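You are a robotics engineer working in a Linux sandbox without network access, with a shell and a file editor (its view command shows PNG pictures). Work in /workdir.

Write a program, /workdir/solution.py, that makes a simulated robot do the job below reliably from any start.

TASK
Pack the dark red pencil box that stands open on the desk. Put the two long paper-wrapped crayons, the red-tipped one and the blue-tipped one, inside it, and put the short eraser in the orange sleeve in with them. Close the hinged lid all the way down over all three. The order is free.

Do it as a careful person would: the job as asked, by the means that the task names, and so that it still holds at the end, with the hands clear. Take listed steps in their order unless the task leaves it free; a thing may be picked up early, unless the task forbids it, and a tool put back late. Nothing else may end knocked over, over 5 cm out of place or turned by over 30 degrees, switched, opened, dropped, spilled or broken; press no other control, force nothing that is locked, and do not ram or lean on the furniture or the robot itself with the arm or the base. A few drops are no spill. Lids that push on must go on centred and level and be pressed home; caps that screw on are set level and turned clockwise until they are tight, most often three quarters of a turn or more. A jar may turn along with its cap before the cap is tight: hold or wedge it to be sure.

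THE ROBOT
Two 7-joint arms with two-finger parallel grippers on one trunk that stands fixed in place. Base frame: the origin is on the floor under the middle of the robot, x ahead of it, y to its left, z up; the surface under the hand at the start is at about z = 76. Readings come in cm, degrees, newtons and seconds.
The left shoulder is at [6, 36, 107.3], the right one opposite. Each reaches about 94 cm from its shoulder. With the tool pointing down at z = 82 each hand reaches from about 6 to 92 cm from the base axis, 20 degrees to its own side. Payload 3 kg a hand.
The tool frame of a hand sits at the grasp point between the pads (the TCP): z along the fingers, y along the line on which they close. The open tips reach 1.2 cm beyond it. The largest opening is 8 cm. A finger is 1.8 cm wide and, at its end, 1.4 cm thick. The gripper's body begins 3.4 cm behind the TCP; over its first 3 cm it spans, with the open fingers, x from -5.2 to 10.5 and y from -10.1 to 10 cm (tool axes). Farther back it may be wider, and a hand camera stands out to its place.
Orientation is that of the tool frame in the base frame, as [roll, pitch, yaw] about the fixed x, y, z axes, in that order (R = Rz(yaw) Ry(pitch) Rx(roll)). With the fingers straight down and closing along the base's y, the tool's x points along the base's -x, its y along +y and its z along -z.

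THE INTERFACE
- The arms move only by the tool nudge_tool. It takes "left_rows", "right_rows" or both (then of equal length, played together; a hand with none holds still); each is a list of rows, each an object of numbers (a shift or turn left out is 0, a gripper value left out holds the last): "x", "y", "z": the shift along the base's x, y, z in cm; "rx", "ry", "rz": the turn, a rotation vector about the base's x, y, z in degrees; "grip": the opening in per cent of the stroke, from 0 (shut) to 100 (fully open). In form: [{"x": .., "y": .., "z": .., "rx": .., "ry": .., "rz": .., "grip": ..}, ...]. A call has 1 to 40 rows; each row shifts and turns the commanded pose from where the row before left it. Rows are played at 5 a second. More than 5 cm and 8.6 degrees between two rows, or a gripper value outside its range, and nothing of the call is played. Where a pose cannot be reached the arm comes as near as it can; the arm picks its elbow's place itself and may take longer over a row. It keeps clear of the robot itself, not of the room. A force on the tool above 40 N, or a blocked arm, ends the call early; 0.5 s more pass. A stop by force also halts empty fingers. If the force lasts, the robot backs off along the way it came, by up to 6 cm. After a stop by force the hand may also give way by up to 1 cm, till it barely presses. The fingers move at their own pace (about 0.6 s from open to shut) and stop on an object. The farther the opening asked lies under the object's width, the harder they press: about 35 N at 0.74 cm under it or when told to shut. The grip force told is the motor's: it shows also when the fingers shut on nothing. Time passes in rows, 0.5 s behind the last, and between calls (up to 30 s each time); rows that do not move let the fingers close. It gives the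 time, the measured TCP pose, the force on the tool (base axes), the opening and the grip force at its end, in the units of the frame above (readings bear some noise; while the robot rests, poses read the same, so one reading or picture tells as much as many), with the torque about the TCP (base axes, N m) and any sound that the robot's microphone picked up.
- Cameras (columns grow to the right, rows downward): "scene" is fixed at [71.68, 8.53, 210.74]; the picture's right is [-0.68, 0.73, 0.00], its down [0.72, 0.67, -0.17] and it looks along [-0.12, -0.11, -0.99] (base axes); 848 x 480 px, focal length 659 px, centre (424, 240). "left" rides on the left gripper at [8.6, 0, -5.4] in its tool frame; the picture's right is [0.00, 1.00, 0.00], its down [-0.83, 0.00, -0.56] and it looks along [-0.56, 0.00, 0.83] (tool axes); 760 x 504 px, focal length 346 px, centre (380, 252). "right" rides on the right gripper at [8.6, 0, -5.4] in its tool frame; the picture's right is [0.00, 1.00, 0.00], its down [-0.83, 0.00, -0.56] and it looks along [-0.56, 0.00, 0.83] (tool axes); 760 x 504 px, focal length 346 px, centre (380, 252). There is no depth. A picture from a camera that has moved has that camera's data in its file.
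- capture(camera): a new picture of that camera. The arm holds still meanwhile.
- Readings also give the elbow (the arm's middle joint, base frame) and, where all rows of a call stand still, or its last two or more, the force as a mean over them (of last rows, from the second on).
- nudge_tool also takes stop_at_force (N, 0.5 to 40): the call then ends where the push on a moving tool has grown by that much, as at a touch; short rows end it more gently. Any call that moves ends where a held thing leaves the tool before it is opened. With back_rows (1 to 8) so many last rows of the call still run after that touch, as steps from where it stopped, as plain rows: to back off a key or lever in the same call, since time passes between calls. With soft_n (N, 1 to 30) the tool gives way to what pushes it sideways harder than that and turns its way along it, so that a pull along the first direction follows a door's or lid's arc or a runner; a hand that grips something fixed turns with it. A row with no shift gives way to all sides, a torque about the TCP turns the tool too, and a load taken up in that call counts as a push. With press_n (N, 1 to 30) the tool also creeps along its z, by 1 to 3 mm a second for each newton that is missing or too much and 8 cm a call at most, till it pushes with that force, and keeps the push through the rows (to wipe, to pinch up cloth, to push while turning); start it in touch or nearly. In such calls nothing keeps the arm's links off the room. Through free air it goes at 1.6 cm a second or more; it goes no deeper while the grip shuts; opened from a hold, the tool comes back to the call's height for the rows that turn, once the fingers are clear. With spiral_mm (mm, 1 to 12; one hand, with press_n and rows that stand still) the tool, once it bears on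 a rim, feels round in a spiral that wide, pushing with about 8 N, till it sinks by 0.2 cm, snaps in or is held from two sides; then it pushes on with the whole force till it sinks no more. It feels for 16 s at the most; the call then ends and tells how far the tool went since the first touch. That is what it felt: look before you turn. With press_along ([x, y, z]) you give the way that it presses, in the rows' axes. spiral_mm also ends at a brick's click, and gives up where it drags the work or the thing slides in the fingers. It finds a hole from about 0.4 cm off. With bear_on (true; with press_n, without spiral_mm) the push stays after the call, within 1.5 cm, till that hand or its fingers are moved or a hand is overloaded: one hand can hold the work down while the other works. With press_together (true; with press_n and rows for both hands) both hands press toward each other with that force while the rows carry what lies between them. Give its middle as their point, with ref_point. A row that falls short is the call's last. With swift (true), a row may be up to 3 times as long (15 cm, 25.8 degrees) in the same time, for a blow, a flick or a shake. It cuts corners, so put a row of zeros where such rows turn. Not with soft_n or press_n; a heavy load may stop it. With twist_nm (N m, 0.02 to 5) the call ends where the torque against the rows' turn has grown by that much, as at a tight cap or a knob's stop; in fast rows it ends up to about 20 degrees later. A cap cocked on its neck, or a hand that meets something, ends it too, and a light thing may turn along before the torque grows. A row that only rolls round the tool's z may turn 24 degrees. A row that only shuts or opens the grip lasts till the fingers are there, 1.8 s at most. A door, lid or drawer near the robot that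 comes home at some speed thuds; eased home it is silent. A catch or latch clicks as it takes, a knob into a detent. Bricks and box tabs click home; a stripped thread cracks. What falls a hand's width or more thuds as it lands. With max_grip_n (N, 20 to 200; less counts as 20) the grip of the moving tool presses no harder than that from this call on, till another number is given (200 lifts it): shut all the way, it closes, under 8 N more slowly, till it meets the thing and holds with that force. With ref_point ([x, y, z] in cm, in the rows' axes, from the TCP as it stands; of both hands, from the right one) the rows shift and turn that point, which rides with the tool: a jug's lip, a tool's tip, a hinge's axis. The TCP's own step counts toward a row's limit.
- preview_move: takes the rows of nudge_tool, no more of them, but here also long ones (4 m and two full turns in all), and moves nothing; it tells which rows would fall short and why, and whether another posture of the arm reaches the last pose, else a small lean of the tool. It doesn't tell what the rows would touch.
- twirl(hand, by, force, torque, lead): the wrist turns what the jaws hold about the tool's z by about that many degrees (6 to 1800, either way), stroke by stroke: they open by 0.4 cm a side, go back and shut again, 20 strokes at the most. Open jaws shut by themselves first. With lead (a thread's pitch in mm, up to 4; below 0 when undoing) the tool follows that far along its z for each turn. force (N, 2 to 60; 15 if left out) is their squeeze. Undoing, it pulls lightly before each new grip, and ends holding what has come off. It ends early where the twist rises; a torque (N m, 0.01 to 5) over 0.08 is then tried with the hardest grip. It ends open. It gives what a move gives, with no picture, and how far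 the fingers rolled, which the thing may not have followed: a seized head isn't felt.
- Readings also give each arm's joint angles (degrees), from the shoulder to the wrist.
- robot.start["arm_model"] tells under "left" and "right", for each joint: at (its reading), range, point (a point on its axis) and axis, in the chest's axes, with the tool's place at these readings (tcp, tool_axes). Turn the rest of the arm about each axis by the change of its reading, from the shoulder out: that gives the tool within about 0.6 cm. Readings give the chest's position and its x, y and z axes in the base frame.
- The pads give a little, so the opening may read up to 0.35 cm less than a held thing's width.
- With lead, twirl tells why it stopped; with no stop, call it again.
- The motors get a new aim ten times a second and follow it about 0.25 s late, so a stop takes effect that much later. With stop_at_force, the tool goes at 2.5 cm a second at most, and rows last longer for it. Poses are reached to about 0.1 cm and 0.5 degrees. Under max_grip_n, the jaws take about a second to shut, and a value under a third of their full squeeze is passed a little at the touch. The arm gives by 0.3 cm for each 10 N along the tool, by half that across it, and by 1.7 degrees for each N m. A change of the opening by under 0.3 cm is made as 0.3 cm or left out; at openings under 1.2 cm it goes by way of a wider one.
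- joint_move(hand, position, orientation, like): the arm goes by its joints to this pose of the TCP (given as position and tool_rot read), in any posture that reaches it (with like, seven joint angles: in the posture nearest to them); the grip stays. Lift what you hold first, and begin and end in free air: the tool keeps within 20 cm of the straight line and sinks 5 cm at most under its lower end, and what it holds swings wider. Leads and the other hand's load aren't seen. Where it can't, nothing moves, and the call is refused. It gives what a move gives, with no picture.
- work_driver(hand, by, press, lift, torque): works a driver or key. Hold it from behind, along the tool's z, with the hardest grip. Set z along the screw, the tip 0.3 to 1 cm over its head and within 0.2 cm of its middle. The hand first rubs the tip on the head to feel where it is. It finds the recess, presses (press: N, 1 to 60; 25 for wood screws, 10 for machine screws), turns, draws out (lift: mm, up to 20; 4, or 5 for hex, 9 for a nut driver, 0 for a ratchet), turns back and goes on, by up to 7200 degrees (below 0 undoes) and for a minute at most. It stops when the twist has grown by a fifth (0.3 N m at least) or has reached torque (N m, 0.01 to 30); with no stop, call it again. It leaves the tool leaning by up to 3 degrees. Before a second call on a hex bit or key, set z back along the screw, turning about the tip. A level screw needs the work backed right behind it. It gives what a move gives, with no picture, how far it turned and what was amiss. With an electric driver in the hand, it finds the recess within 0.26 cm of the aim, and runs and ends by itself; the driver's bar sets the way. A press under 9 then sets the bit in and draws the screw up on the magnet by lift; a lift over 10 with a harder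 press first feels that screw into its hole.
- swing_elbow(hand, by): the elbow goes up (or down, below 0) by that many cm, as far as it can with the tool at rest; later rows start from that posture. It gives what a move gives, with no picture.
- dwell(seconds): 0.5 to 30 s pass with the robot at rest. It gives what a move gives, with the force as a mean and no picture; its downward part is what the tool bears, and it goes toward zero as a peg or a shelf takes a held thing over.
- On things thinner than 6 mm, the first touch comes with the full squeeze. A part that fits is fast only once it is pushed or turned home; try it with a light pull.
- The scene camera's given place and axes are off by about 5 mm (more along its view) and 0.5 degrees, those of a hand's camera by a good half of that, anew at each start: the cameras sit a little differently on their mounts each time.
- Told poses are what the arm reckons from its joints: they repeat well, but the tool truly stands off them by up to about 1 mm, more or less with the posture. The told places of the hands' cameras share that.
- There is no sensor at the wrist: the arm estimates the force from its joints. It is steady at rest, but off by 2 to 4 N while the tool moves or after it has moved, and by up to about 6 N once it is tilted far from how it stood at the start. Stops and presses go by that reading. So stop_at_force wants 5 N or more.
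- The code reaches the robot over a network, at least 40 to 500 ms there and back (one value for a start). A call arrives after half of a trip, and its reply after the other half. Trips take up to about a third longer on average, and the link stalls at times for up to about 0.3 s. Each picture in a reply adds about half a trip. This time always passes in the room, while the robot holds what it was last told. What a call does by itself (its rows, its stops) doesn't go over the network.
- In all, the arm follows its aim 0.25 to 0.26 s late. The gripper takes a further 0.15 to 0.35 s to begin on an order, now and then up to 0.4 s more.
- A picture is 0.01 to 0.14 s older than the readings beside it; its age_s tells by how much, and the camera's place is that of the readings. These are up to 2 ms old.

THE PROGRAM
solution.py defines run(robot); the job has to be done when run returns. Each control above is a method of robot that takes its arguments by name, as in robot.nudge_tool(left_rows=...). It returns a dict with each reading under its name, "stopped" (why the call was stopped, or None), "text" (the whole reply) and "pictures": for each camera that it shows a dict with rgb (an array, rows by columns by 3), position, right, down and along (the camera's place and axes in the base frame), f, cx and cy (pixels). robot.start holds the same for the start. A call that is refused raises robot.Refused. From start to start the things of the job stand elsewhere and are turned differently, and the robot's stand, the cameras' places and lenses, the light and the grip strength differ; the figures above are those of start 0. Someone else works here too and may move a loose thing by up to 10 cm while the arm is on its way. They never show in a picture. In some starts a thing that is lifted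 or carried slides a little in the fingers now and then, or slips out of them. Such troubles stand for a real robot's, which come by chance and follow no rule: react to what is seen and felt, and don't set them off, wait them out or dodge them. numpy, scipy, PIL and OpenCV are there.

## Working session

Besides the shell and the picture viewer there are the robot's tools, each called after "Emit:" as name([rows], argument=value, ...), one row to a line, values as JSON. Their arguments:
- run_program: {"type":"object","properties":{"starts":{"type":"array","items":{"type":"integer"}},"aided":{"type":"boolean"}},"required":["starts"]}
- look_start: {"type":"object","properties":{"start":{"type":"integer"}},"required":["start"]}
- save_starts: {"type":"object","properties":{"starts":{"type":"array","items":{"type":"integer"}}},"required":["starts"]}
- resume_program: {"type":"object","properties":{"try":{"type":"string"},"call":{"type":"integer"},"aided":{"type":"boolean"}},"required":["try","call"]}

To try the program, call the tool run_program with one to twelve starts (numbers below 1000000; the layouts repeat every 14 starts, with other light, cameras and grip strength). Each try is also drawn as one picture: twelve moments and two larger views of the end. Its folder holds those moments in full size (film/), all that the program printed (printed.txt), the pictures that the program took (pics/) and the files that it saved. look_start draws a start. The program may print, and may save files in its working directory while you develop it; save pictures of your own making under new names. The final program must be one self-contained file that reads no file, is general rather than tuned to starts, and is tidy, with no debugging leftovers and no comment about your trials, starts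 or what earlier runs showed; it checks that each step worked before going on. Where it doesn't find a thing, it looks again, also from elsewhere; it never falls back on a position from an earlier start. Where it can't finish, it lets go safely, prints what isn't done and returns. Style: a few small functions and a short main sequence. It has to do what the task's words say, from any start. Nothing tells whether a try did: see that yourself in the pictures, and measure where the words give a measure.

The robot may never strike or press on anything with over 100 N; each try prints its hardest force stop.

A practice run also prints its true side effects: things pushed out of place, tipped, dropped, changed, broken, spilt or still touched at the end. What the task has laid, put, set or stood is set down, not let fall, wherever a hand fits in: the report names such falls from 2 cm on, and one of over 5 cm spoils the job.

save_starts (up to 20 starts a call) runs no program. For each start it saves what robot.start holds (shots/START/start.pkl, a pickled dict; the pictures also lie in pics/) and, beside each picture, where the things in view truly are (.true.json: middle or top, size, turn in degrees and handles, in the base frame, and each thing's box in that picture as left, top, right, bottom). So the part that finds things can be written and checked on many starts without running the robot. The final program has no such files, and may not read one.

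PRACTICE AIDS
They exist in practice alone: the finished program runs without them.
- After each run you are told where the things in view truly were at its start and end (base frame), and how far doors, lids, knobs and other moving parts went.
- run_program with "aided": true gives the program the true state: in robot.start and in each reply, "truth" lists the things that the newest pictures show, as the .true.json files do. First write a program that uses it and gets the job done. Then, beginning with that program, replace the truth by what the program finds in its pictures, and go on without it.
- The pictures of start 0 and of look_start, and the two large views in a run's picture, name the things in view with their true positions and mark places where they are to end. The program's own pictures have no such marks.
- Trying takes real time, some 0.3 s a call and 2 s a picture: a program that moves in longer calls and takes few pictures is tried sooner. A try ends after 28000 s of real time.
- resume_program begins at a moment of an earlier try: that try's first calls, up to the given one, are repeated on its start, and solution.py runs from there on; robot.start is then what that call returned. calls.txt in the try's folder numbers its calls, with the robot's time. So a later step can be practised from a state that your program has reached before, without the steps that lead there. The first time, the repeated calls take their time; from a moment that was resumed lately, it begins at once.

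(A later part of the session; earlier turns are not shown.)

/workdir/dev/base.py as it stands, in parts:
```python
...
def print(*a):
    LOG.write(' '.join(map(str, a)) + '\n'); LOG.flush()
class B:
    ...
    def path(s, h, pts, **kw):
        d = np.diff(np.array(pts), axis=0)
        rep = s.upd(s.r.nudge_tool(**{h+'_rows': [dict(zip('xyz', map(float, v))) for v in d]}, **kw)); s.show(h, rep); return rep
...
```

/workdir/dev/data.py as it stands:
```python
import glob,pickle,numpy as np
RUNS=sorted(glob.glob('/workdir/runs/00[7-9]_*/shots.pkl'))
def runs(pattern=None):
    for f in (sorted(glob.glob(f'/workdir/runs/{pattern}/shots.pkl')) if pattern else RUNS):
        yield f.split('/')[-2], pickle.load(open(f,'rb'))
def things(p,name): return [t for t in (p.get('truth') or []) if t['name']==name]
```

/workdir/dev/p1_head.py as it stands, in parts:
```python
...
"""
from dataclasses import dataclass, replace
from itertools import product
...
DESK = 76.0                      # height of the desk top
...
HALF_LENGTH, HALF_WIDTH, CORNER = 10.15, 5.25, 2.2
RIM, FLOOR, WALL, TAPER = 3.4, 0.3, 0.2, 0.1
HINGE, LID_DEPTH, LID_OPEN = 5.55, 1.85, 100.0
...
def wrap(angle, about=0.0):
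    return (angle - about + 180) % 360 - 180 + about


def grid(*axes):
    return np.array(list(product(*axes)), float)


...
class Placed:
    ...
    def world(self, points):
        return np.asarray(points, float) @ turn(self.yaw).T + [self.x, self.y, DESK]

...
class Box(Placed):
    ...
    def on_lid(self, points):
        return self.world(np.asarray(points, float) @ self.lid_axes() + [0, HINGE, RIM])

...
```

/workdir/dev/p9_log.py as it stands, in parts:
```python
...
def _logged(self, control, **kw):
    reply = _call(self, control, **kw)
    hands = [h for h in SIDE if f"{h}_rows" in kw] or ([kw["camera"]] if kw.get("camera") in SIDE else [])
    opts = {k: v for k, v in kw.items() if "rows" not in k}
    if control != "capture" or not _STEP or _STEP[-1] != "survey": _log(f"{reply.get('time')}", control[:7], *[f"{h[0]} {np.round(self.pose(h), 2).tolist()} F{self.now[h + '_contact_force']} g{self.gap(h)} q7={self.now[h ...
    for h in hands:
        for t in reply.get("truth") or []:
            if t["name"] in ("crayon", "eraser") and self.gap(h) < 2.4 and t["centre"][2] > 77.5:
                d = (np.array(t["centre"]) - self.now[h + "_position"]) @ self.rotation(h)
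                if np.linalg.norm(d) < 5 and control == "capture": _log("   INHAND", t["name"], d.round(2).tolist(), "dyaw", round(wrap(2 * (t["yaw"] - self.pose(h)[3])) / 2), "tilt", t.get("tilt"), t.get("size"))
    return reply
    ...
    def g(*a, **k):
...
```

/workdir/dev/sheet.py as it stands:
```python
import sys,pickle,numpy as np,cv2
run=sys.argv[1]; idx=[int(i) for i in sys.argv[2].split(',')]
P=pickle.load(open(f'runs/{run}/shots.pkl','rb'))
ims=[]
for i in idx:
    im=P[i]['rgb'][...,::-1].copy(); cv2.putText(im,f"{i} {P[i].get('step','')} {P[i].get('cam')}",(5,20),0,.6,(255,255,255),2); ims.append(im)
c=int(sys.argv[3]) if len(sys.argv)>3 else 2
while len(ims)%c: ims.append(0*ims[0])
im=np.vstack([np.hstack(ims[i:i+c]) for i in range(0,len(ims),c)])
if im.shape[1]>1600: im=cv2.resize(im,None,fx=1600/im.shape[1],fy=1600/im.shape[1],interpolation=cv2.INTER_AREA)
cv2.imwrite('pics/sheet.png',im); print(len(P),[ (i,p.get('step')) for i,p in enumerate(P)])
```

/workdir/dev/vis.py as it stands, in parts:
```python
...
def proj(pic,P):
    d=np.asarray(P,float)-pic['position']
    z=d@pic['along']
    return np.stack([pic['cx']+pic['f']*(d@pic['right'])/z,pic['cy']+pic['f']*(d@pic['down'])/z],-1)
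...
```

View /workdir/pics/sheet.png

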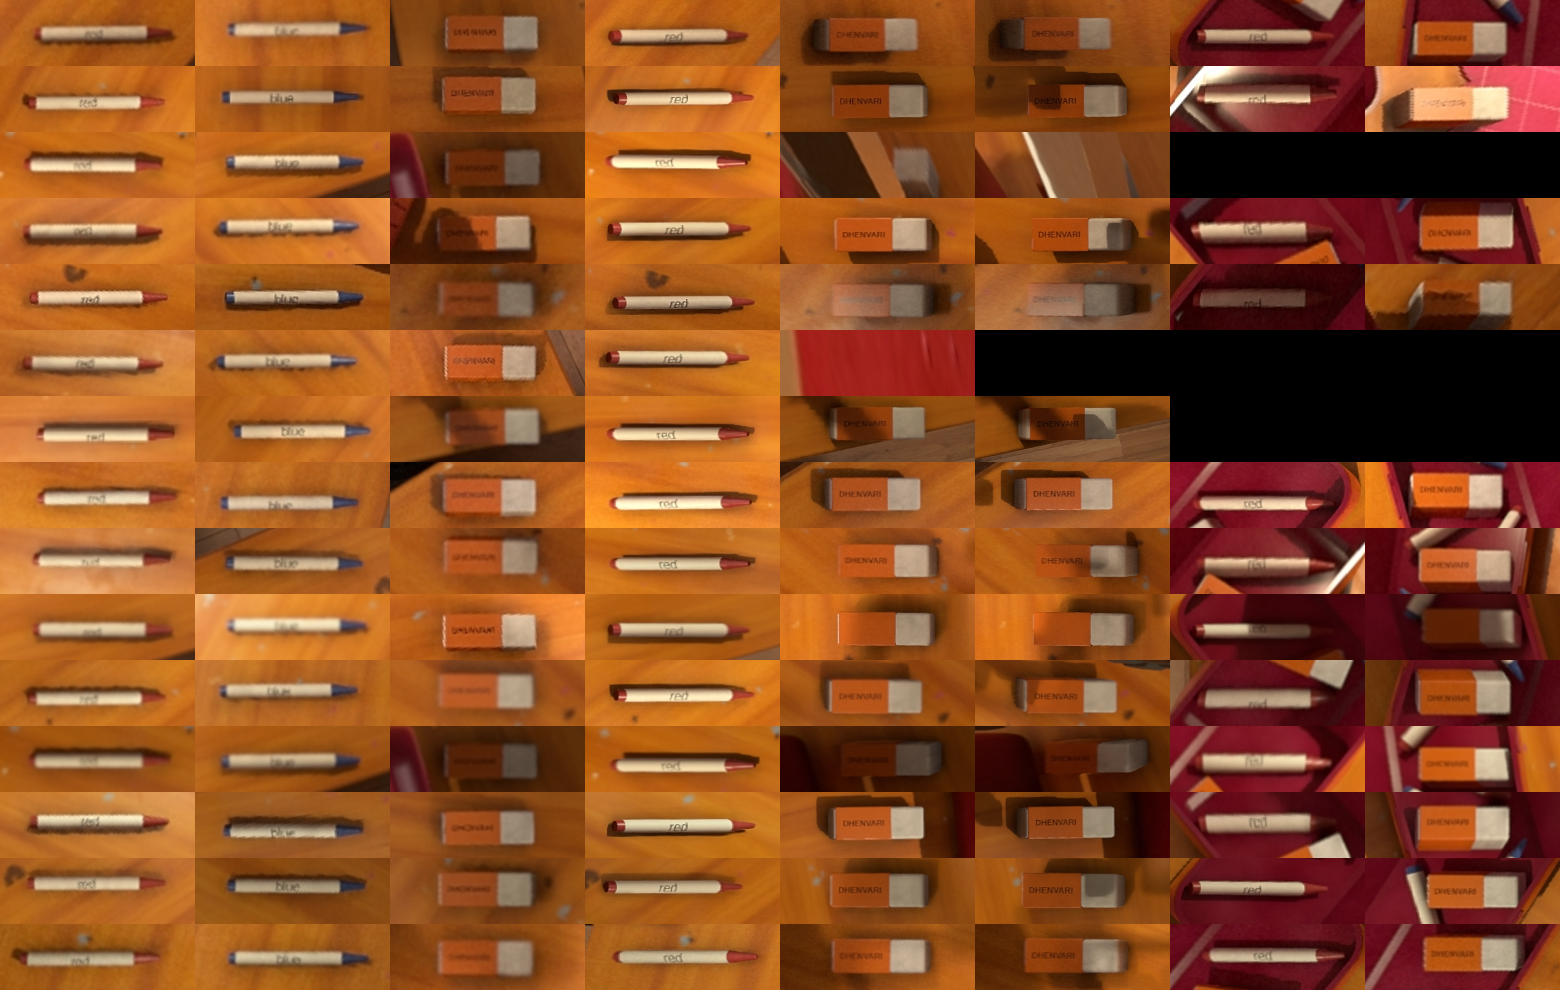

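```bash
cd /workdir; cat > /tmp/a.py <<'E'
import sys; sys.path.insert(0,'/workdir/dev')
from data import *; from vis import *
from collections import defaultdict
np.set_printoptions(precision=2,suppress=True,linewidth=150)
def samp(p,t,pts,z,off=(0,0)):
    a=np.radians(t['yaw']); u=np.array([np.cos(a),np.sin(a),0]); v=np.array([-np.sin(a),np.cos(a),0])
    pts=np.array(pts,float)+off
    uv=proj(p,np.array(t['centre'])+[0,0,z]+pts[:,:1]*u+pts[:,1:]*v)
    if (uv<2).any() or (uv[:,0]>757).any() or (uv[:,1]>335).any(): return None
    return p['sm'][uv[:,1].astype(int),uv[:,0].astype(int)]
S=defaultdict(list)
def ch(c): return np.array([c[1]/c[0],c[2]/c[0],c[0]/255])
for name,P in runs():
    for p in P:
        if p['step'] not in('survey','pick') or p['pose'][2]<80: continue
        p['sm']=cv2.GaussianBlur(p['rgb'].astype(np.float32)+1,(0,0),.7)
        im=p['sm'][:340].reshape(-1,3); g=im[:,1]/im[:,0]; b=im[:,2]/im[:,0]
        m=(b<.35)&(g>.35)&(g<.8)&(im[:,0]>60)
        desk=np.array([np.median(g[m]),np.median(b[m]),np.median(im[m,0])/255]); S['desk'].append(desk)
        cr=things(p,'crayon')
        for t in cr+things(p,'eraser'):
            if t['centre'][2]>76.62: continue
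            isc=t['name']=='crayon'
            body=[(x,0) for x in np.linspace(-4,2.8,12)] if isc else [(x,y) for x in(1.1,2,2.9) for y in(-.9,0,.9)]
            z=.1 if isc else .6
            best=None
            for dx in np.arange(-.6,.7,.15):
                for dy in np.arange(-.6,.7,.15):
                    c=samp(p,t,body,z,(dx,dy))
                    if c is None: continue
                    s=np.mean(np.minimum(c[:,2]/c[:,0],.7))-.02*np.hypot(dx,dy)
                    if best is None or s>best[0]: best=(s,(dx,dy),c)
            if best is None or best[0]<.3: continue
            c=ch(np.median(best[2],0))
            S['paper' if isc else 'white'].append(np.r_[c,c[2]/desk[2],c[0]/desk[0]])
            e=samp(p,t,[(3.5,0),(3.8,0)] if isc else [(x,y) for x in(-2.4,-1.2,0) for y in(-.65,.65)],z,best[1])
            if e is None: continue
            e=ch(np.median(e,0))
            S[('blue' if e[1]>.6 else 'red') if isc else 'sleeve'].append(np.r_[e,e[2]/desk[2],e[0]/desk[0]])
            if not isc:
                o=samp(p,t,[(x,y) for x in(-2.4,-1.2,0) for y in(-1.9,1.9)],z,best[1])
                if o is not None: S['sleeve-around'].append(e-ch(np.median(o,0)))
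        for t in things(p,'pencil box'):
            c=samp(p,t,[(x,y) for x in(-6,0,6) for y in(-2,0,2)],-1.4)
            if c is not None: S['floor'].append(ch(np.median(c,0)))
for k,v in S.items():
    print(k,len(v),'(g,b,R,R/desk,g/desk)'); print(np.percentile(np.array(v),[1,5,50,95,99],axis=0).T)
E
python3 /tmp/a.py
```

```text
desk 306 (g,b,R,R/desk,g/desk)
[[0.49 0.52 0.55 0.58 0.58]
 [0.11 0.13 0.17 0.2  0.21]
 [0.43 0.59 0.72 0.89 0.94]]
paper 168 (g,b,R,R/desk,g/desk)
[[0.77 0.84 0.88 0.93 0.98]
 [0.6  0.67 0.71 0.76 0.81]
 [0.5  0.63 0.83 0.98 1.  ]
 [0.69 0.88 1.08 1.27 1.51]
 [1.4  1.52 1.59 1.68 1.75]]
red 61 (g,b,R,R/desk,g/desk)
[[0.33 0.36 0.42 0.57 0.65]
 [0.15 0.22 0.28 0.44 0.5 ]
 [0.39 0.44 0.61 0.73 0.83]
 [0.53 0.6  0.8  0.96 1.08]
 [0.61 0.64 0.74 1.01 1.16]]
blue 85 (g,b,R,R/desk,g/desk)
[[0.68 0.74 0.91 1.07 1.08]
 [0.62 0.73 1.13 1.36 1.47]
 [0.18 0.2  0.27 0.49 0.56]
 [0.24 0.28 0.36 0.62 0.74]
 [1.22 1.34 1.66 1.9  2.  ]]
floor 147 (g,b,R,R/desk,g/desk)
[[0.1  0.13 0.19 0.47 0.63]
 [0.11 0.15 0.27 0.36 0.44]
 [0.24 0.3  0.41 0.54 0.68]]
white 114 (g,b,R,R/desk,g/desk)
[[0.77 0.79 0.85 0.89 0.91]
 [0.58 0.64 0.7  0.76 0.77]
 [0.31 0.36 0.66 0.87 0.99]
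 [0.44 0.52 0.93 1.12 1.22]
 [1.41 1.43 1.58 1.66 1.7 ]]
sleeve 102 (g,b,R,R/desk,g/desk)
[[0.33 0.38 0.46 0.53 0.59]
 [0.04 0.06 0.16 0.29 0.35]
 [0.3  0.34 0.68 0.85 1.  ]
 [0.43 0.5  0.94 1.12 1.3 ]
 [0.63 0.71 0.86 0.96 1.1 ]]
sleeve-around 102 (g,b,R,R/desk,g/desk)
[[-0.19 -0.1  -0.05 -0.02 -0.  ]
 [-0.17 -0.04  0.01  0.05  0.07]
 [-0.06  0.03  0.14  0.21  0.23]]
```

```bash
cd /workdir; python3 dev/sheet.py 009_start13 7,8,9,31,32,33,36,37,38 3 | cut -c1-900
```

```text
43 [(0, 'survey'), (1, 'survey'), (2, 'survey'), (3, 'survey'), (4, 'pick'), (5, 'pick'), (6, 'pick'), (7, 'put'), (8, 'put'), (9, 'put'), (10, 'survey'), (11, 'survey'), (12, 'survey'), (13, 'survey'), (14, 'pick'), (15, 'pick'), (16, 'pick'), (17, 'put'), (18, 'put'), (19, 'put'), (20, 'survey'), (21, 'survey'), (22, 'survey'), (23, 'survey'), (24, 'pick'), (25, 'pick'), (26, 'pick'), (27, 'put'), (28, 'put'), (29, 'put'), (30, 'survey'), (31, 'survey'), (32, 'survey'), (33, 'survey'), (34, 'half_shut'), (35, 'half_shut'), (36, 'press_shut'), (37, 'press_shut'), (38, 'press_shut'), (39, 'survey'), (40, 'survey'), (41, 'survey'), (42, 'survey')]
```

View /workdir/pics/sheet.png

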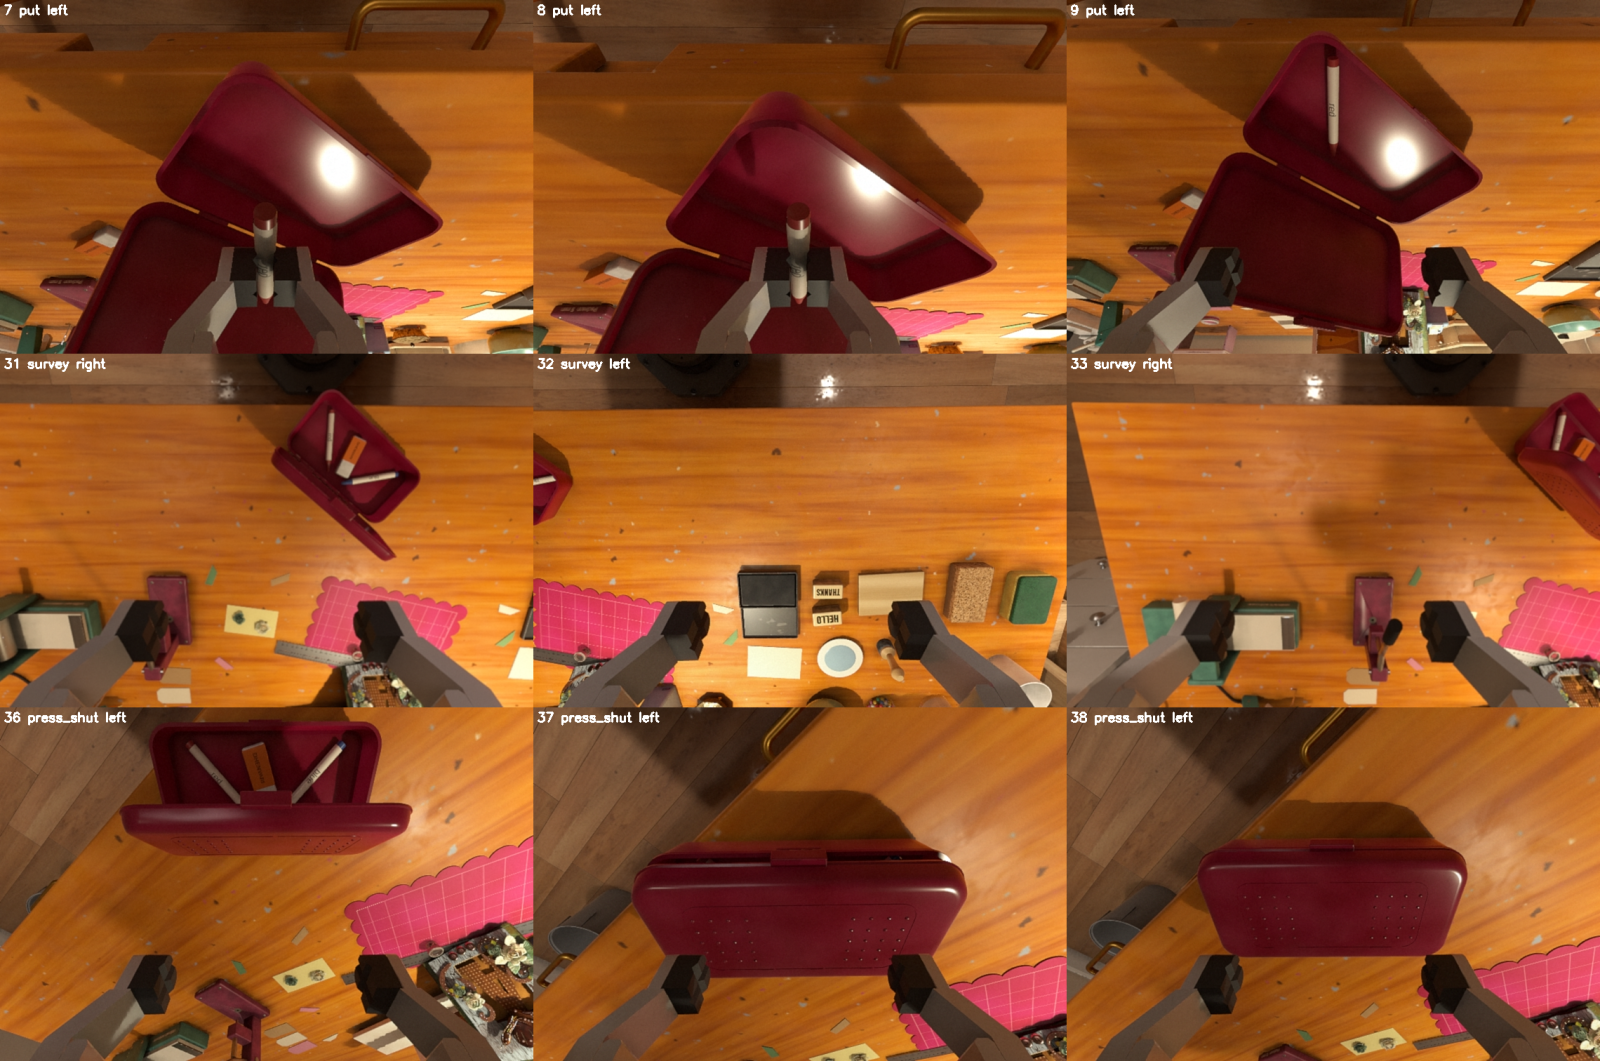

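```bash
cd /workdir; cat > dev/p2_see.py <<'E'
# ---------------------------------------------------------------- seeing

def ramp(values, zero, one):
    return ((values - zero) / (one - zero)).clip(0, 1)


class Picture:
    """A hand camera's picture as maps of the colours that matter; by ratios, so that shadows do not."""
    SEEN, PALE, BLUE, RED, ORANGE, BARE, GREEN, LIGHT = range(8)

    def __init__(self, shot, fingertips):
        self.position, self.f = np.array(shot["position"]), shot["f"]
        self.axes = np.column_stack([shot["right"], shot["down"], shot["along"]])
        self.middle = np.array([shot["cx"], shot["cy"]])
        light, green, blue = np.moveaxis(cv2.GaussianBlur(np.float32(shot["rgb"]), (0, 0), 0.7) + 2, -1, 0)
        green, blue = green / light, blue / light

        (left, top), (right, _) = np.sort(self.project(fingertips), axis=0)
        rows, columns = np.indices(light.shape)
        seen = (rows < top - 18) | ((columns > left + 22) & (columns < right - 22))

        orange = ramp(green - blue, 0.16, 0.24) * ramp(blue, 0.5, 0.38)
        pale = ramp(np.minimum(blue, green - 0.15), 0.3, 0.6) * ramp(green - blue, 0.0, 0.08) * ramp(light, 30, 55)
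        self.maps = np.pad(np.float32(np.dstack([
            seen, pale, ramp(green - blue, 0.12, -0.02) * ramp(green, 0.6, 0.72) * ramp(light, 190, 150),
            ramp(green - blue, 0.3, 0.18) * ramp(green, 0.7, 0.55), orange, orange * ramp(light, 60, 90),
            green, np.log(light)]) * seen[..., None]), ((1, 1), (1, 1), (0, 0)))
        crimson = ramp(green, 0.46, 0.34) * ramp(blue, 0.5, 0.42) * ramp(green - blue, 0.24, 0.14)
        self.crimson = np.float32(crimson * seen)
        self.seen = np.float32(seen)

    def project(self, points):
        local = (points - self.position) @ self.axes
        return self.middle + self.f * local[..., :2] / local[..., 2:].clip(1.0)

    def at(self, points):
        """The maps' values where these points show; all zero for points that do not."""
        limit = np.array(self.maps.shape[1::-1]) - 1
        pixels = (self.project(points) + 1).clip(0, limit).astype(int)
        return self.maps[pixels[..., 1], pixels[..., 0]]


def outline(inset):
    """Points round the box's outline, drawn in by so much."""
    angles = np.radians((np.arange(0, 360, 90)[:, None] + np.linspace(0, 90, 6)).ravel())
    corners = np.repeat([[1, 1], [-1, 1], [-1, -1], [1, -1]], 6, axis=0) * [HALF_LENGTH - CORNER, HALF_WIDTH - CORNER]
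    return corners + (CORNER - inset) * np.column_stack([np.cos(angles), np.sin(angles)])


def shell(*rings):
    return np.vstack([np.column_stack([outline(inset), np.full(24, z)]) for inset, z in rings])


TRAY = shell((0, RIM), (0.35, 0.4), (0.7, 0))
LID = shell((0, 0), (0.2, 1.3), (0.7, LID_DEPTH)) + [0, HINGE, 0]


def cover(picture, box, scale):
    """Where the box would show in a picture that is shrunk by this scale."""
    mask = np.zeros([size // scale for size in picture.seen.shape], np.uint8)
    for points in (box.world(TRAY), box.on_lid(LID)):
        pixels = (picture.project(points) / scale - 0.5).clip(-2000, 2000)
        cv2.fillConvexPoly(mask, cv2.convexHull(np.int32(pixels * 64)), 255, cv2.LINE_AA, 6)
    return mask
E
cat > dev/lib.py <<'E'
import sys,types,numpy as np,pickle,glob
sys.path.insert(0,'/workdir/dev')
from data import *
def build(*parts):
    m=types.ModuleType('S'); sys.modules['S']=m
    exec(compile(''.join(open(f'/workdir/dev/{p}.py').read() for p in parts),'S','exec'),m.__dict__); return m
def pic(S,p):
    tips=p['pose'][:3]+np.array([[.95,s*p['gap']/2,1.2] for s in(-1,1)])@p['rot'].T
    return S.Picture(p,tips)
def tbox(S,p):
    b=things(p,'pencil box'); l=things(p,'pencil box lid')
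    return S.Box(*b[0]['centre'][:2],b[0]['yaw'],l[0]['now'] if l else 100) if b else None
E
cat > /tmp/a.py <<'E'
import sys; sys.path.insert(0,'/workdir/dev')
from lib import *; import cv2
S=build('p1_head','p2_see')
ims=[]
for run,idx in (('009_start13',(7,33,37)),('009_start9',(1,8,36)),('008_start4',(0,1,8)),('009_start16',(0,1,35))):
    P=dict(runs(run))[run]
    for i in idx:
        p=P[i]; q=pic(S,p); b=tbox(S,p)
        im=np.dstack([q.maps[1:-1,1:-1,q.BLUE],q.maps[1:-1,1:-1,q.PALE],q.crimson])*200+q.maps[1:-1,1:-1,q.BARE][...,None]*55
        im=im.astype(np.uint8).copy()
        if b:
            c,_=cv2.findContours((S.cover(q,b,1)>127).astype(np.uint8),cv2.RETR_LIST,cv2.CHAIN_APPROX_NONE); cv2.drawContours(im,c,-1,(255,255,255),1)
        ims.append(im)
im=np.vstack([np.hstack(ims[i:i+3]) for i in range(0,12,3)]); cv2.imwrite('pics/sheet.png',cv2.resize(im,None,fx=.7,fy=.7,interpolation=cv2.INTER_AREA))
E
python3 /tmp/a.py
```

```text
(no output)
```

View /workdir/pics/sheet.png

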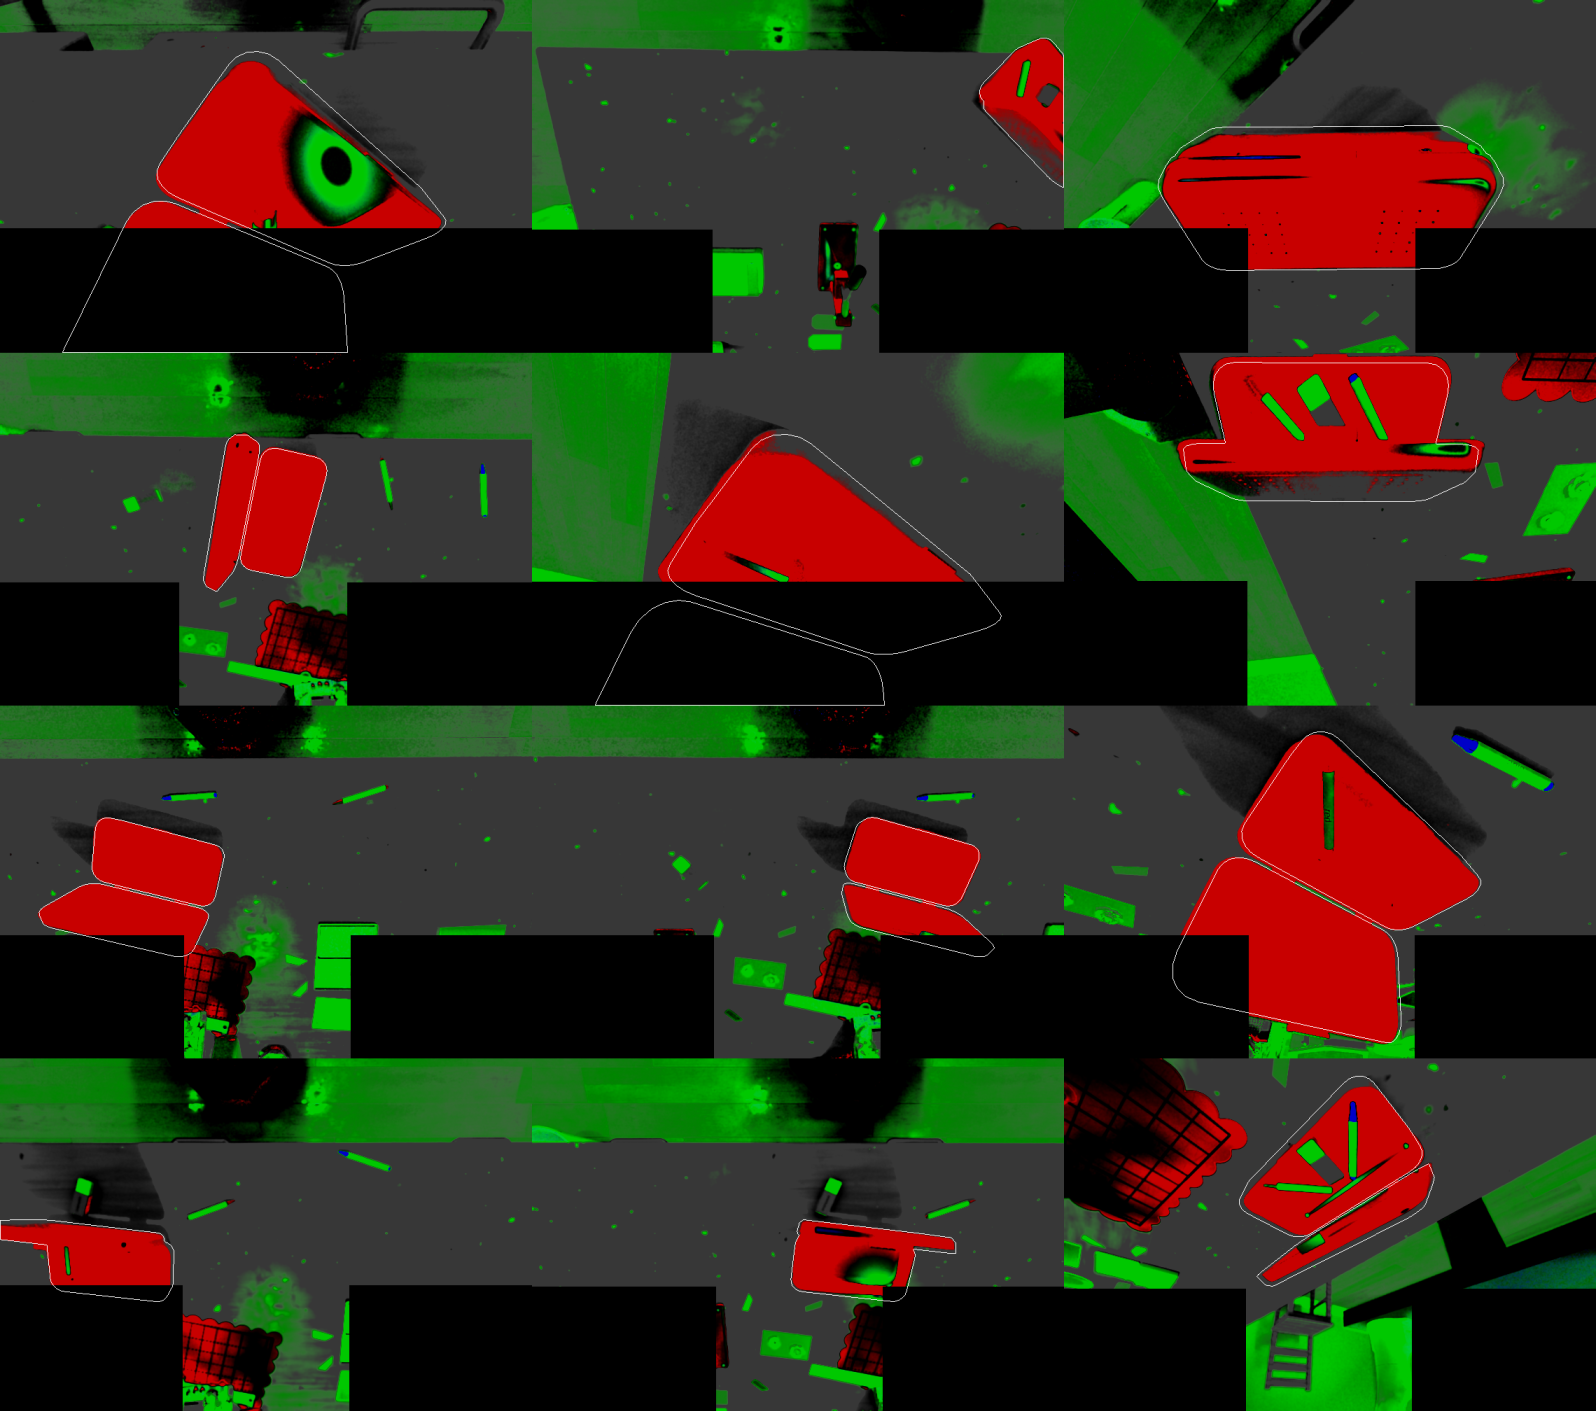

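```bash
cd /workdir; python3 - <<'E'
s=open('dev/p2_see.py').read()
s=s.replace('''        seen = (rows < top - 18) | ((columns > left + 22) & (columns < right - 22))
''','''        outward = np.maximum(left - columns, columns - right)
        seen = (rows < top - 18) | (outward < -22) | (outward > 90 + rows - top)
''')
s=s.replace("ramp(green, 0.46, 0.34) * ramp(blue, 0.5, 0.42) * ramp(green - blue, 0.24, 0.14)","ramp(green + blue, 0.74, 0.62) * ramp(green - blue, 0.26, 0.14)")
s+='''

def climb(score, start, steps, rounds):
    """The nearest peak of a function, found by steps along its axes that halve when none leads up."""
    best, value = np.array(start, float), score(start)
    for steps in np.outer(0.5 ** np.arange(rounds), steps):
        moves = [move for move in np.vstack([np.diag(steps), -np.diag(steps)]) if move.any()]
        for _ in range(12):
            before = value
            for move in moves:
                tried = score(best + move)
                if tried > value:
                    best, value = best + move, tried
            if value == before:
                break
    return value, best


def find_box(pictures, last):
    """The box whose outline takes in the most crimson and the least else, or None."""
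    def overlap(scale):
        gains = [cv2.resize(p.crimson - 0.3 * p.seen, [n // scale for n in p.seen.shape[::-1]], interpolation=cv2.INTER_AREA) for p in pictures]
        return lambda box: sum(np.vdot(cover(p, Box(*box), scale), gain) for p, gain in zip(pictures, gains))

    rough, fine = overlap(8), overlap(2)
    spots = grid(np.arange(36, 90, 3.0), np.arange(-48, 49, 3.0), (DESK + 2,))
    shown = sum(p.at(spots) for p in pictures)
    spots = spots[shown[:, Picture.CRIMSON] > 0.4 * shown[:, Picture.SEEN]]
    yaws, lids = (np.arange(0, 360, 20), (LID_OPEN,)) if last is None else (last.yaw + np.arange(-40, 41, 20), (last.lid,))
    guesses = sorted(((x, y, yaw, lid) for (x, y, _), yaw, lid in product(spots, yaws, lids)), key=rough)[-5:]
    if last is not None:
        guesses.append(astuple(last))
    if not guesses:
        return None
    _, guess = max((climb(rough, guess, (1.2, 1.2, 8, 16), 3) for guess in guesses), key=lambda peak: peak[0])
    box = Box(*climb(fine, guess, (0.4, 0.4, 2, 4), 4)[1])
    return box
'''
s=s.replace("SEEN, PALE, BLUE, RED, ORANGE, BARE, GREEN, LIGHT = range(8)","SEEN, CRIMSON, PALE, BLUE, RED, ORANGE, BARE, GREEN, LIGHT = range(9)")
s=s.replace('''        self.maps = np.pad(np.float32(np.dstack([
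            seen, pale,''','''        crimson = ramp(green + blue, 0.74, 0.62) * ramp(green - blue, 0.26, 0.14)
        self.maps = np.pad(np.float32(np.dstack([
            seen, crimson, pale,''')
s=s.replace('''        crimson = ramp(green + blue, 0.74, 0.62) * ramp(green - blue, 0.26, 0.14)
        self.crimson''','''        self.crimson''')
open('dev/p2_see.py','w').write(s)
s=open('dev/p1_head.py').read()
s=s.replace("from dataclasses import dataclass, replace","from dataclasses import astuple, dataclass, replace")
open('dev/p1_head.py','w').write(s)
E
cat > dev/t_box.py <<'E'
import sys,time; sys.path.insert(0,'/workdir/dev')
from lib import *
from collections import defaultdict
np.set_printoptions(precision=2,suppress=True,linewidth=170)
S=build('p1_head','p2_see')
R=defaultdict(list)
for run,P in runs(sys.argv[1] if len(sys.argv)>1 else None):
    i=0; last=None
    while i<len(P):
        n=4 if P[i]['step']=='survey' else 1
        ps=P[i:i+n]; i+=n; step=ps[0]['step']
        if step=='pick': continue
        if step=='put': step+='_low' if ps[0]['pose'][2]<84 else '_high' if ps[0]['gap']<3 else '_after'
        tb=[b for b in (tbox(S,p) for p in ps if things(p,'pencil box lid')) if b]
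        if not tb: continue
        tb=tb[0]; t=time.time()
        b=S.find_box([pic(S,p) for p in ps],last)
        if b is None: print(run,i-n,step,'None'); continue
        e=np.r_[tb.local([b.x,b.y,0])[:2],S.wrap(b.yaw-tb.yaw),b.lid-tb.lid,time.time()-t]
        R[step+('' if tb.lid>90 else '_half' if tb.lid>20 else '_shut')].append(e)
        if np.hypot(*e[:2])>.7 or abs(e[2])>3.5 or abs(e[3])>7: print(run,i-n,step,e,tb.lid)
        last=b if np.hypot(*e[:2])<1 else tb
for k,v in R.items():
    v=np.array(v); print(f'{k:18s}',len(v),'mean',v.mean(0),'sd',v.std(0)[:4],'max',np.abs(v).max(0)[:4])
E
time python3 dev/t_box.py 2>&1 | tail -50
```

```text
009_start10 17 put_high [-0.26  0.86  0.5  -8.5   0.06] 100.0
009_start10 18 put_low [-0.15  0.88 -0.5  42.5   0.07] 100.0
009_start10 28 put_low [-0.13  0.09  0.25 -7.5   0.07] 100.0
009_start10 38 press_shut [  -0.95    0.5    -1.75 -138.5     0.09] -0.0
009_start11 8 put_low [-0.41 -0.02 -4.5  -7.    0.07] 100.0
009_start11 20 put_low [  0.15   0.23   2.75 -16.     0.07] 100.0
009_start11 30 put_low [-0.22 -0.11 -2.25 13.    0.06] 100.0
009_start11 38 press_shut [-0.33 -0.65  0.    3.8   0.05] 53.2
009_start11 41 survey [ -0.08   0.12  -0.25 -22.     0.23] -0.0
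009_start12 15 put_low [-0.   -0.05  0.    8.    0.06] 100.0
009_start12 25 put_low [-0.   -0.1  -1.   32.5   0.07] 100.0
009_start12 42 put_low [  0.15  -0.11   0.25 -14.5    0.05] 100.0
009_start13 7 put_high [-0.09  0.65 -0.75 -9.5   0.07] 100.0
009_start13 8 put_low [ -0.16   0.65  -2.   -10.     0.08] 100.0
009_start13 18 put_low [ 0.41  0.6   4.   -5.5   0.07] 100.0
009_start13 35 half_shut [ 0.45  0.64  1.   -3.1   0.06] 52.6
009_start13 38 press_shut [  0.47   0.53   1.25 -11.     0.05] -0.0
009_start16 7 put_high [-0.   -0.4   0.75 10.    0.07] 100.0
009_start16 8 put_low [-0.11  0.09  0.75 36.5   0.07] 100.0
009_start16 17 put_high [-0.07  0.19  2.5  -7.5   0.1 ] 100.0
009_start16 18 put_low [ 0.05  0.81  0.25 44.    0.08] 100.0
009_start16 29 put_after [ -0.22   0.58  -0.75 -10.5    0.09] 100.0
009_start16 34 half_shut [ -0.08   0.65   1.75 -11.     0.08] 100.0
009_start16 35 half_shut [ 0.01  0.76  0.5  -5.6   0.07] 52.6
009_start16 38 press_shut [  -0.15    0.44   -1.25 -131.5     0.09] -0.0
009_start7 18 put_low [-0.16  0.43 -0.75 28.    0.07] 100.0
009_start7 35 put_low [ 0.    0.35  2.5  10.5   0.06] 100.0
009_start7 42 half_shut [-0.49  0.59  0.25 -4.    0.06] 53.0
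009_start7 44 press_shut [-0.69  0.26 -1.5  -9.6   0.06] 6.1
009_start7 45 press_shut [ -0.41   0.4    0.   -14.     0.06] -0.0
009_start8 7 put_high [  0.2    0.05  -1.   -10.     0.08] 100.0
009_start8 8 put_low [  0.2    0.25  -1.   -15.5    0.06] 100.0
009_start8 27 put_low [-0.31  0.59 -1.75 47.    0.06] 100.0
009_start8 44 put_low [ 0.39  0.41 -1.25 49.5   0.09] 100.0
009_start8 50 half_shut [ 0.15  0.   -2.   -8.5   0.09] 100.0
009_start8 52 press_shut [-0.42 -1.51 -0.75  7.2   0.05] 52.3
009_start9 8 put_low [ 0.31  0.47  0.75 35.    0.07] 100.0
009_start9 17 put_high [ -0.18   0.12   0.25 -48.     0.07] 100.0
009_start9 18 put_low [ -0.53   0.35   0.25 -73.     0.06] 100.0
009_start9 28 put_low [ 0.28  0.37 -0.5  14.5   0.07] 100.0
009_start9 36 press_shut [-0.13 -2.99  0.   14.9   0.05] 52.6
survey             44 mean [ 0.15  0.01  0.05 -1.74  0.27] sd [0.29 0.14 0.46 0.92] max [0.65 0.39 1.   3.  ]
put_high           38 mean [ 0.78  0.03 -0.19  0.57  0.07] sd [ 4.87  0.96  2.68 18.46] max [30.34  5.59 15.5  97.5 ]
put_low            38 mean [ 0.79  0.18 -0.37 14.29  0.07] sd [ 4.99  0.93  2.97 29.23] max [31.09  5.23 15.25 99.5 ]
put_after          38 mean [-0.03  0.09  0.12 -0.76  0.09] sd [0.24 0.23 0.57 2.78] max [ 0.72  0.61  1.25 10.5 ]
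half_shut          12 mean [ 0.01  0.15  0.06 -4.08  0.09] sd [0.3  0.25 1.19 3.05] max [ 0.45  0.65  2.   11.  ]
half_shut_half     12 mean [ 0.02  0.3   0.23 -3.54  0.07] sd [0.32 0.27 0.46 1.12] max [0.56 0.76 1.   5.6 ]
press_shut_half    11 mean [-0.15 -0.91  0.25  4.72  0.06] sd [0.25 1.25 0.8  5.87] max [ 0.48  2.99  1.75 14.9 ]
press_shut_shut    22 mean [-0.04  0.05 -0.3  -5.75  0.06] sd [ 0.42  0.29  0.78 59.56] max [  1.21   0.53   1.75 204.4 ]
survey_shut        7 mean [ 0.18  0.07 -0.04 -4.09  0.22] sd [0.21 0.13 0.6  7.67] max [ 0.55  0.21  1.   22.  ]
real	0m26.461s
user	0m25.091s
sys	0m1.416s
```

```bash
cd /workdir; cat > /tmp/a.py <<'E'
import sys; sys.path.insert(0,'/workdir/dev')
from lib import *; import cv2
ims=[]
for run,P in list(runs('009_start1[0-3]')):
    for cam in('left','right'):
        p=[p for p in P if p['cam']==cam and p['step']=='survey'][0]
        im=(255*(p['rgb'][325:460,160:600]/255.)**.6).astype(np.uint8)[...,::-1]
        im=np.hstack([im[:,:125],im[:,-125:]])
        im=cv2.resize(im,None,fx=3,fy=3,interpolation=cv2.INTER_CUBIC)
        for r in(350,400): cv2.line(im,(0,(r-325)*3),(750,(r-325)*3),(0,255,0),1)
        for c in(200,250): cv2.line(im,((c-160)*3,0),((c-160)*3,999),(0,255,0),1); cv2.line(im,(750-(c-160)*3,0),(750-(c-160)*3,999),(0,255,0),1)
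        ims.append(im)
cv2.imwrite('pics/sheet.png',np.vstack([np.hstack(ims[i:i+2]) for i in range(0,6,2)]))
E
python3 /tmp/a.py
```

```text
(no output)
```

View /workdir/pics/sheet.png

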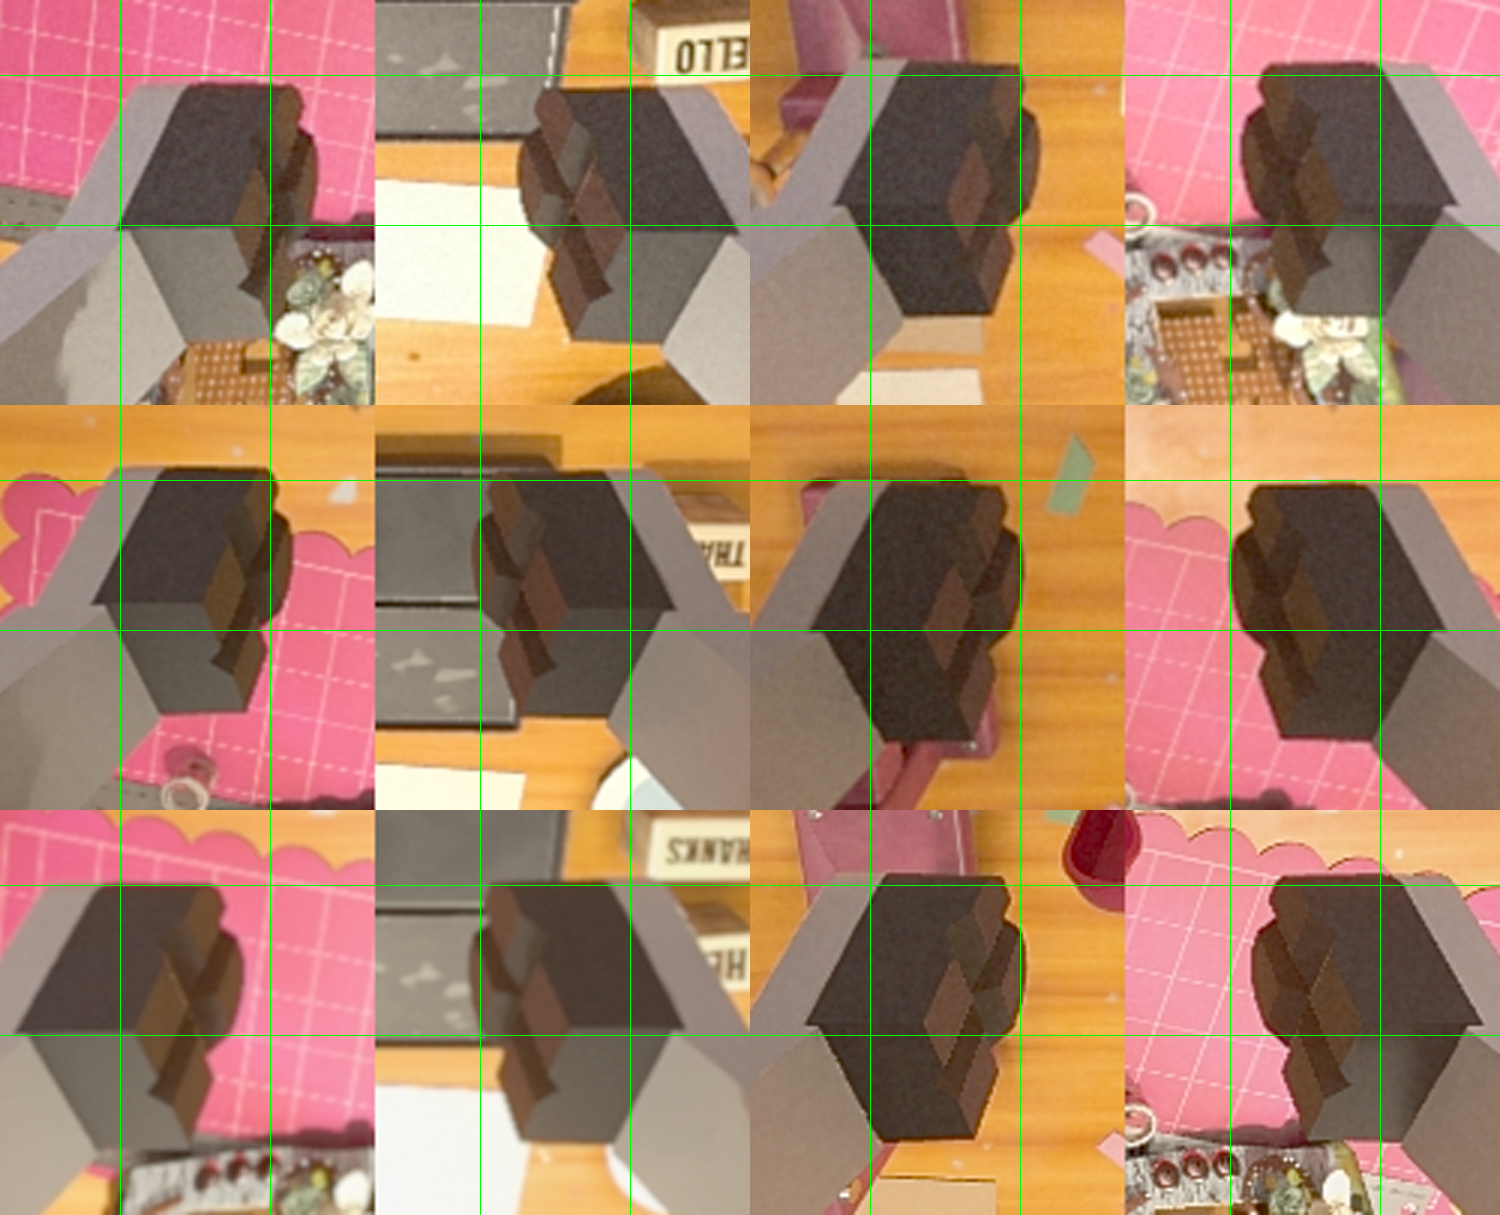

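```bash
cd /workdir; cat > /tmp/cal.py <<'E'
import sys; sys.path.insert(0,'/workdir/dev')
from lib import *; import cv2
np.set_printoptions(precision=2,suppress=True,linewidth=170)
S=build('p1_head','p2_see')
def mount_error(shots,tcp,rot,gap):
    light=np.log(np.max([cv2.GaussianBlur(np.float32(s["rgb"][...,0]),(0,0),1) for s in shots],0)+20)
    s=shots[-1]; axes=np.column_stack([s["right"],s["down"],s["along"]])
    ends=np.array([(0.9,k*(gap/2+y),1.2) for k in(-1,1) for y in(0.2,0.5,0.8)]+[(x,k*gap/2,1.2) for k in(-1,1) for x in(-0.9,-0.65,-0.4)])
    out=np.array([(0,-2)]*6+[(2,0)]*3+[(-2,0)]*3)
    shifts=S.grid(*[np.arange(-0.8,0.81,0.04)]*3)
    local=(tcp+ends@rot.T-s["position"])@axes-shifts[:,None]
    px=np.array([s["cx"],s["cy"]])+s["f"]*local[...,:2]/local[...,2:]
    at=lambda p: light[p[...,1].astype(int),p[...,0].astype(int)]
    sc=(at(px+out)-at(px-out)).clip(None,1).mean(1)-0.1*(shifts**2).sum(1)
    w=np.exp((sc-sc.max())/0.01)
    return w@shifts/w.sum(),sc.max()
T={}
for run,P in runs():
    for cam in('left','right'):
        sv=[p for p in P if p['cam']==cam and p['step']=='survey']
        r=[mount_error(sv[i:i+2],sv[i+1]['pose'][:3],sv[i+1]['rot'],8.0) for i in range(0,min(len(sv),4),2)]
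        T[run,cam]=r[0][0]; print(run,cam,*[f'{a} {b:.2f}' for a,b in r])
v=np.array(list(T.values())); print(v.mean(0),v.std(0))
pickle.dump(T,open('/tmp/T.pkl','wb'))
E
python3 /tmp/cal.py
```

```text
007_start0 left [-0.03 -0.01  0.21] 0.85
007_start0 right [-0.11 -0.2   0.01] 0.86
008_start1 left [-0.06 -0.16 -0.09] 0.86
008_start1 right [-0.08 -0.1   0.45] 0.73
008_start2 left [ 0.18 -0.34 -0.2 ] 0.85
008_start2 right [-0.16 -0.06  0.44] 0.75
008_start3 left [-0.12 -0.26  0.44] 0.81
008_start3 right [-0.2  -0.05  0.18] 0.86
008_start4 left [ 0.32 -0.21  0.04] 0.85
008_start4 right [-0.15 -0.27  0.17] 0.80
008_start5 left [-0.28 -0.12  0.54] 0.78
008_start5 right [ 0.23  0.16 -0.36] 0.85
008_start6 left [-0.31 -0.42 -0.32] 0.81
008_start6 right [ 0.1  -0.29  0.1 ] 0.84
009_start10 left [-0.49 -0.2  -0.02] 0.81 [-0.52 -0.17 -0.01] 0.78
009_start10 right [-0.2  -0.08 -0.05] 0.84 [-0.2  -0.04 -0.07] 0.85
009_start11 left [ 0.03 -0.13 -0.3 ] 0.86 [-0.03 -0.15 -0.32] 0.85
009_start11 right [-0.09 -0.14  0.07] 0.82 [-0.12 -0.1   0.11] 0.85
009_start12 left [ 0.18 -0.1   0.28] 0.77 [ 0.2  -0.07  0.26] 0.79
009_start12 right [-0.04  0.11  0.27] 0.85 [-0.05  0.05  0.24] 0.82
009_start13 left [ 0.15 -0.24 -0.14] 0.85 [ 0.14 -0.25 -0.14] 0.84
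009_start13 right [ 0.14 -0.09  0.19] 0.76 [ 0.2  -0.12  0.28] 0.80
009_start16 left [-0.31 -0.16  0.52] 0.80 [-0.28 -0.16  0.46] 0.81
009_start16 right [-0.12  0.09 -0.31] 0.82 [-0.16  0.06 -0.28] 0.81
009_start7 left [ 0.07 -0.16  0.23] 0.84 [ 0.08 -0.12  0.22] 0.87
009_start7 right [-0.22 -0.19 -0.16] 0.83 [-0.27 -0.21 -0.18] 0.82
009_start8 left [-0.33  0.19  0.16] 0.85 [-0.33  0.23  0.1 ] 0.82
009_start8 right [ 0.1  -0.39  0.51] 0.75 [-0.02 -0.38  0.52] 0.76
009_start9 left [ 0.11 -0.01  0.56] 0.80 [-0.   -0.02  0.53] 0.79
009_start9 right [ 0.01 -0.27  0.37] 0.81 [ 0.05 -0.33  0.46] 0.79
[-0.06 -0.14  0.13] [0.19 0.15 0.28]
```

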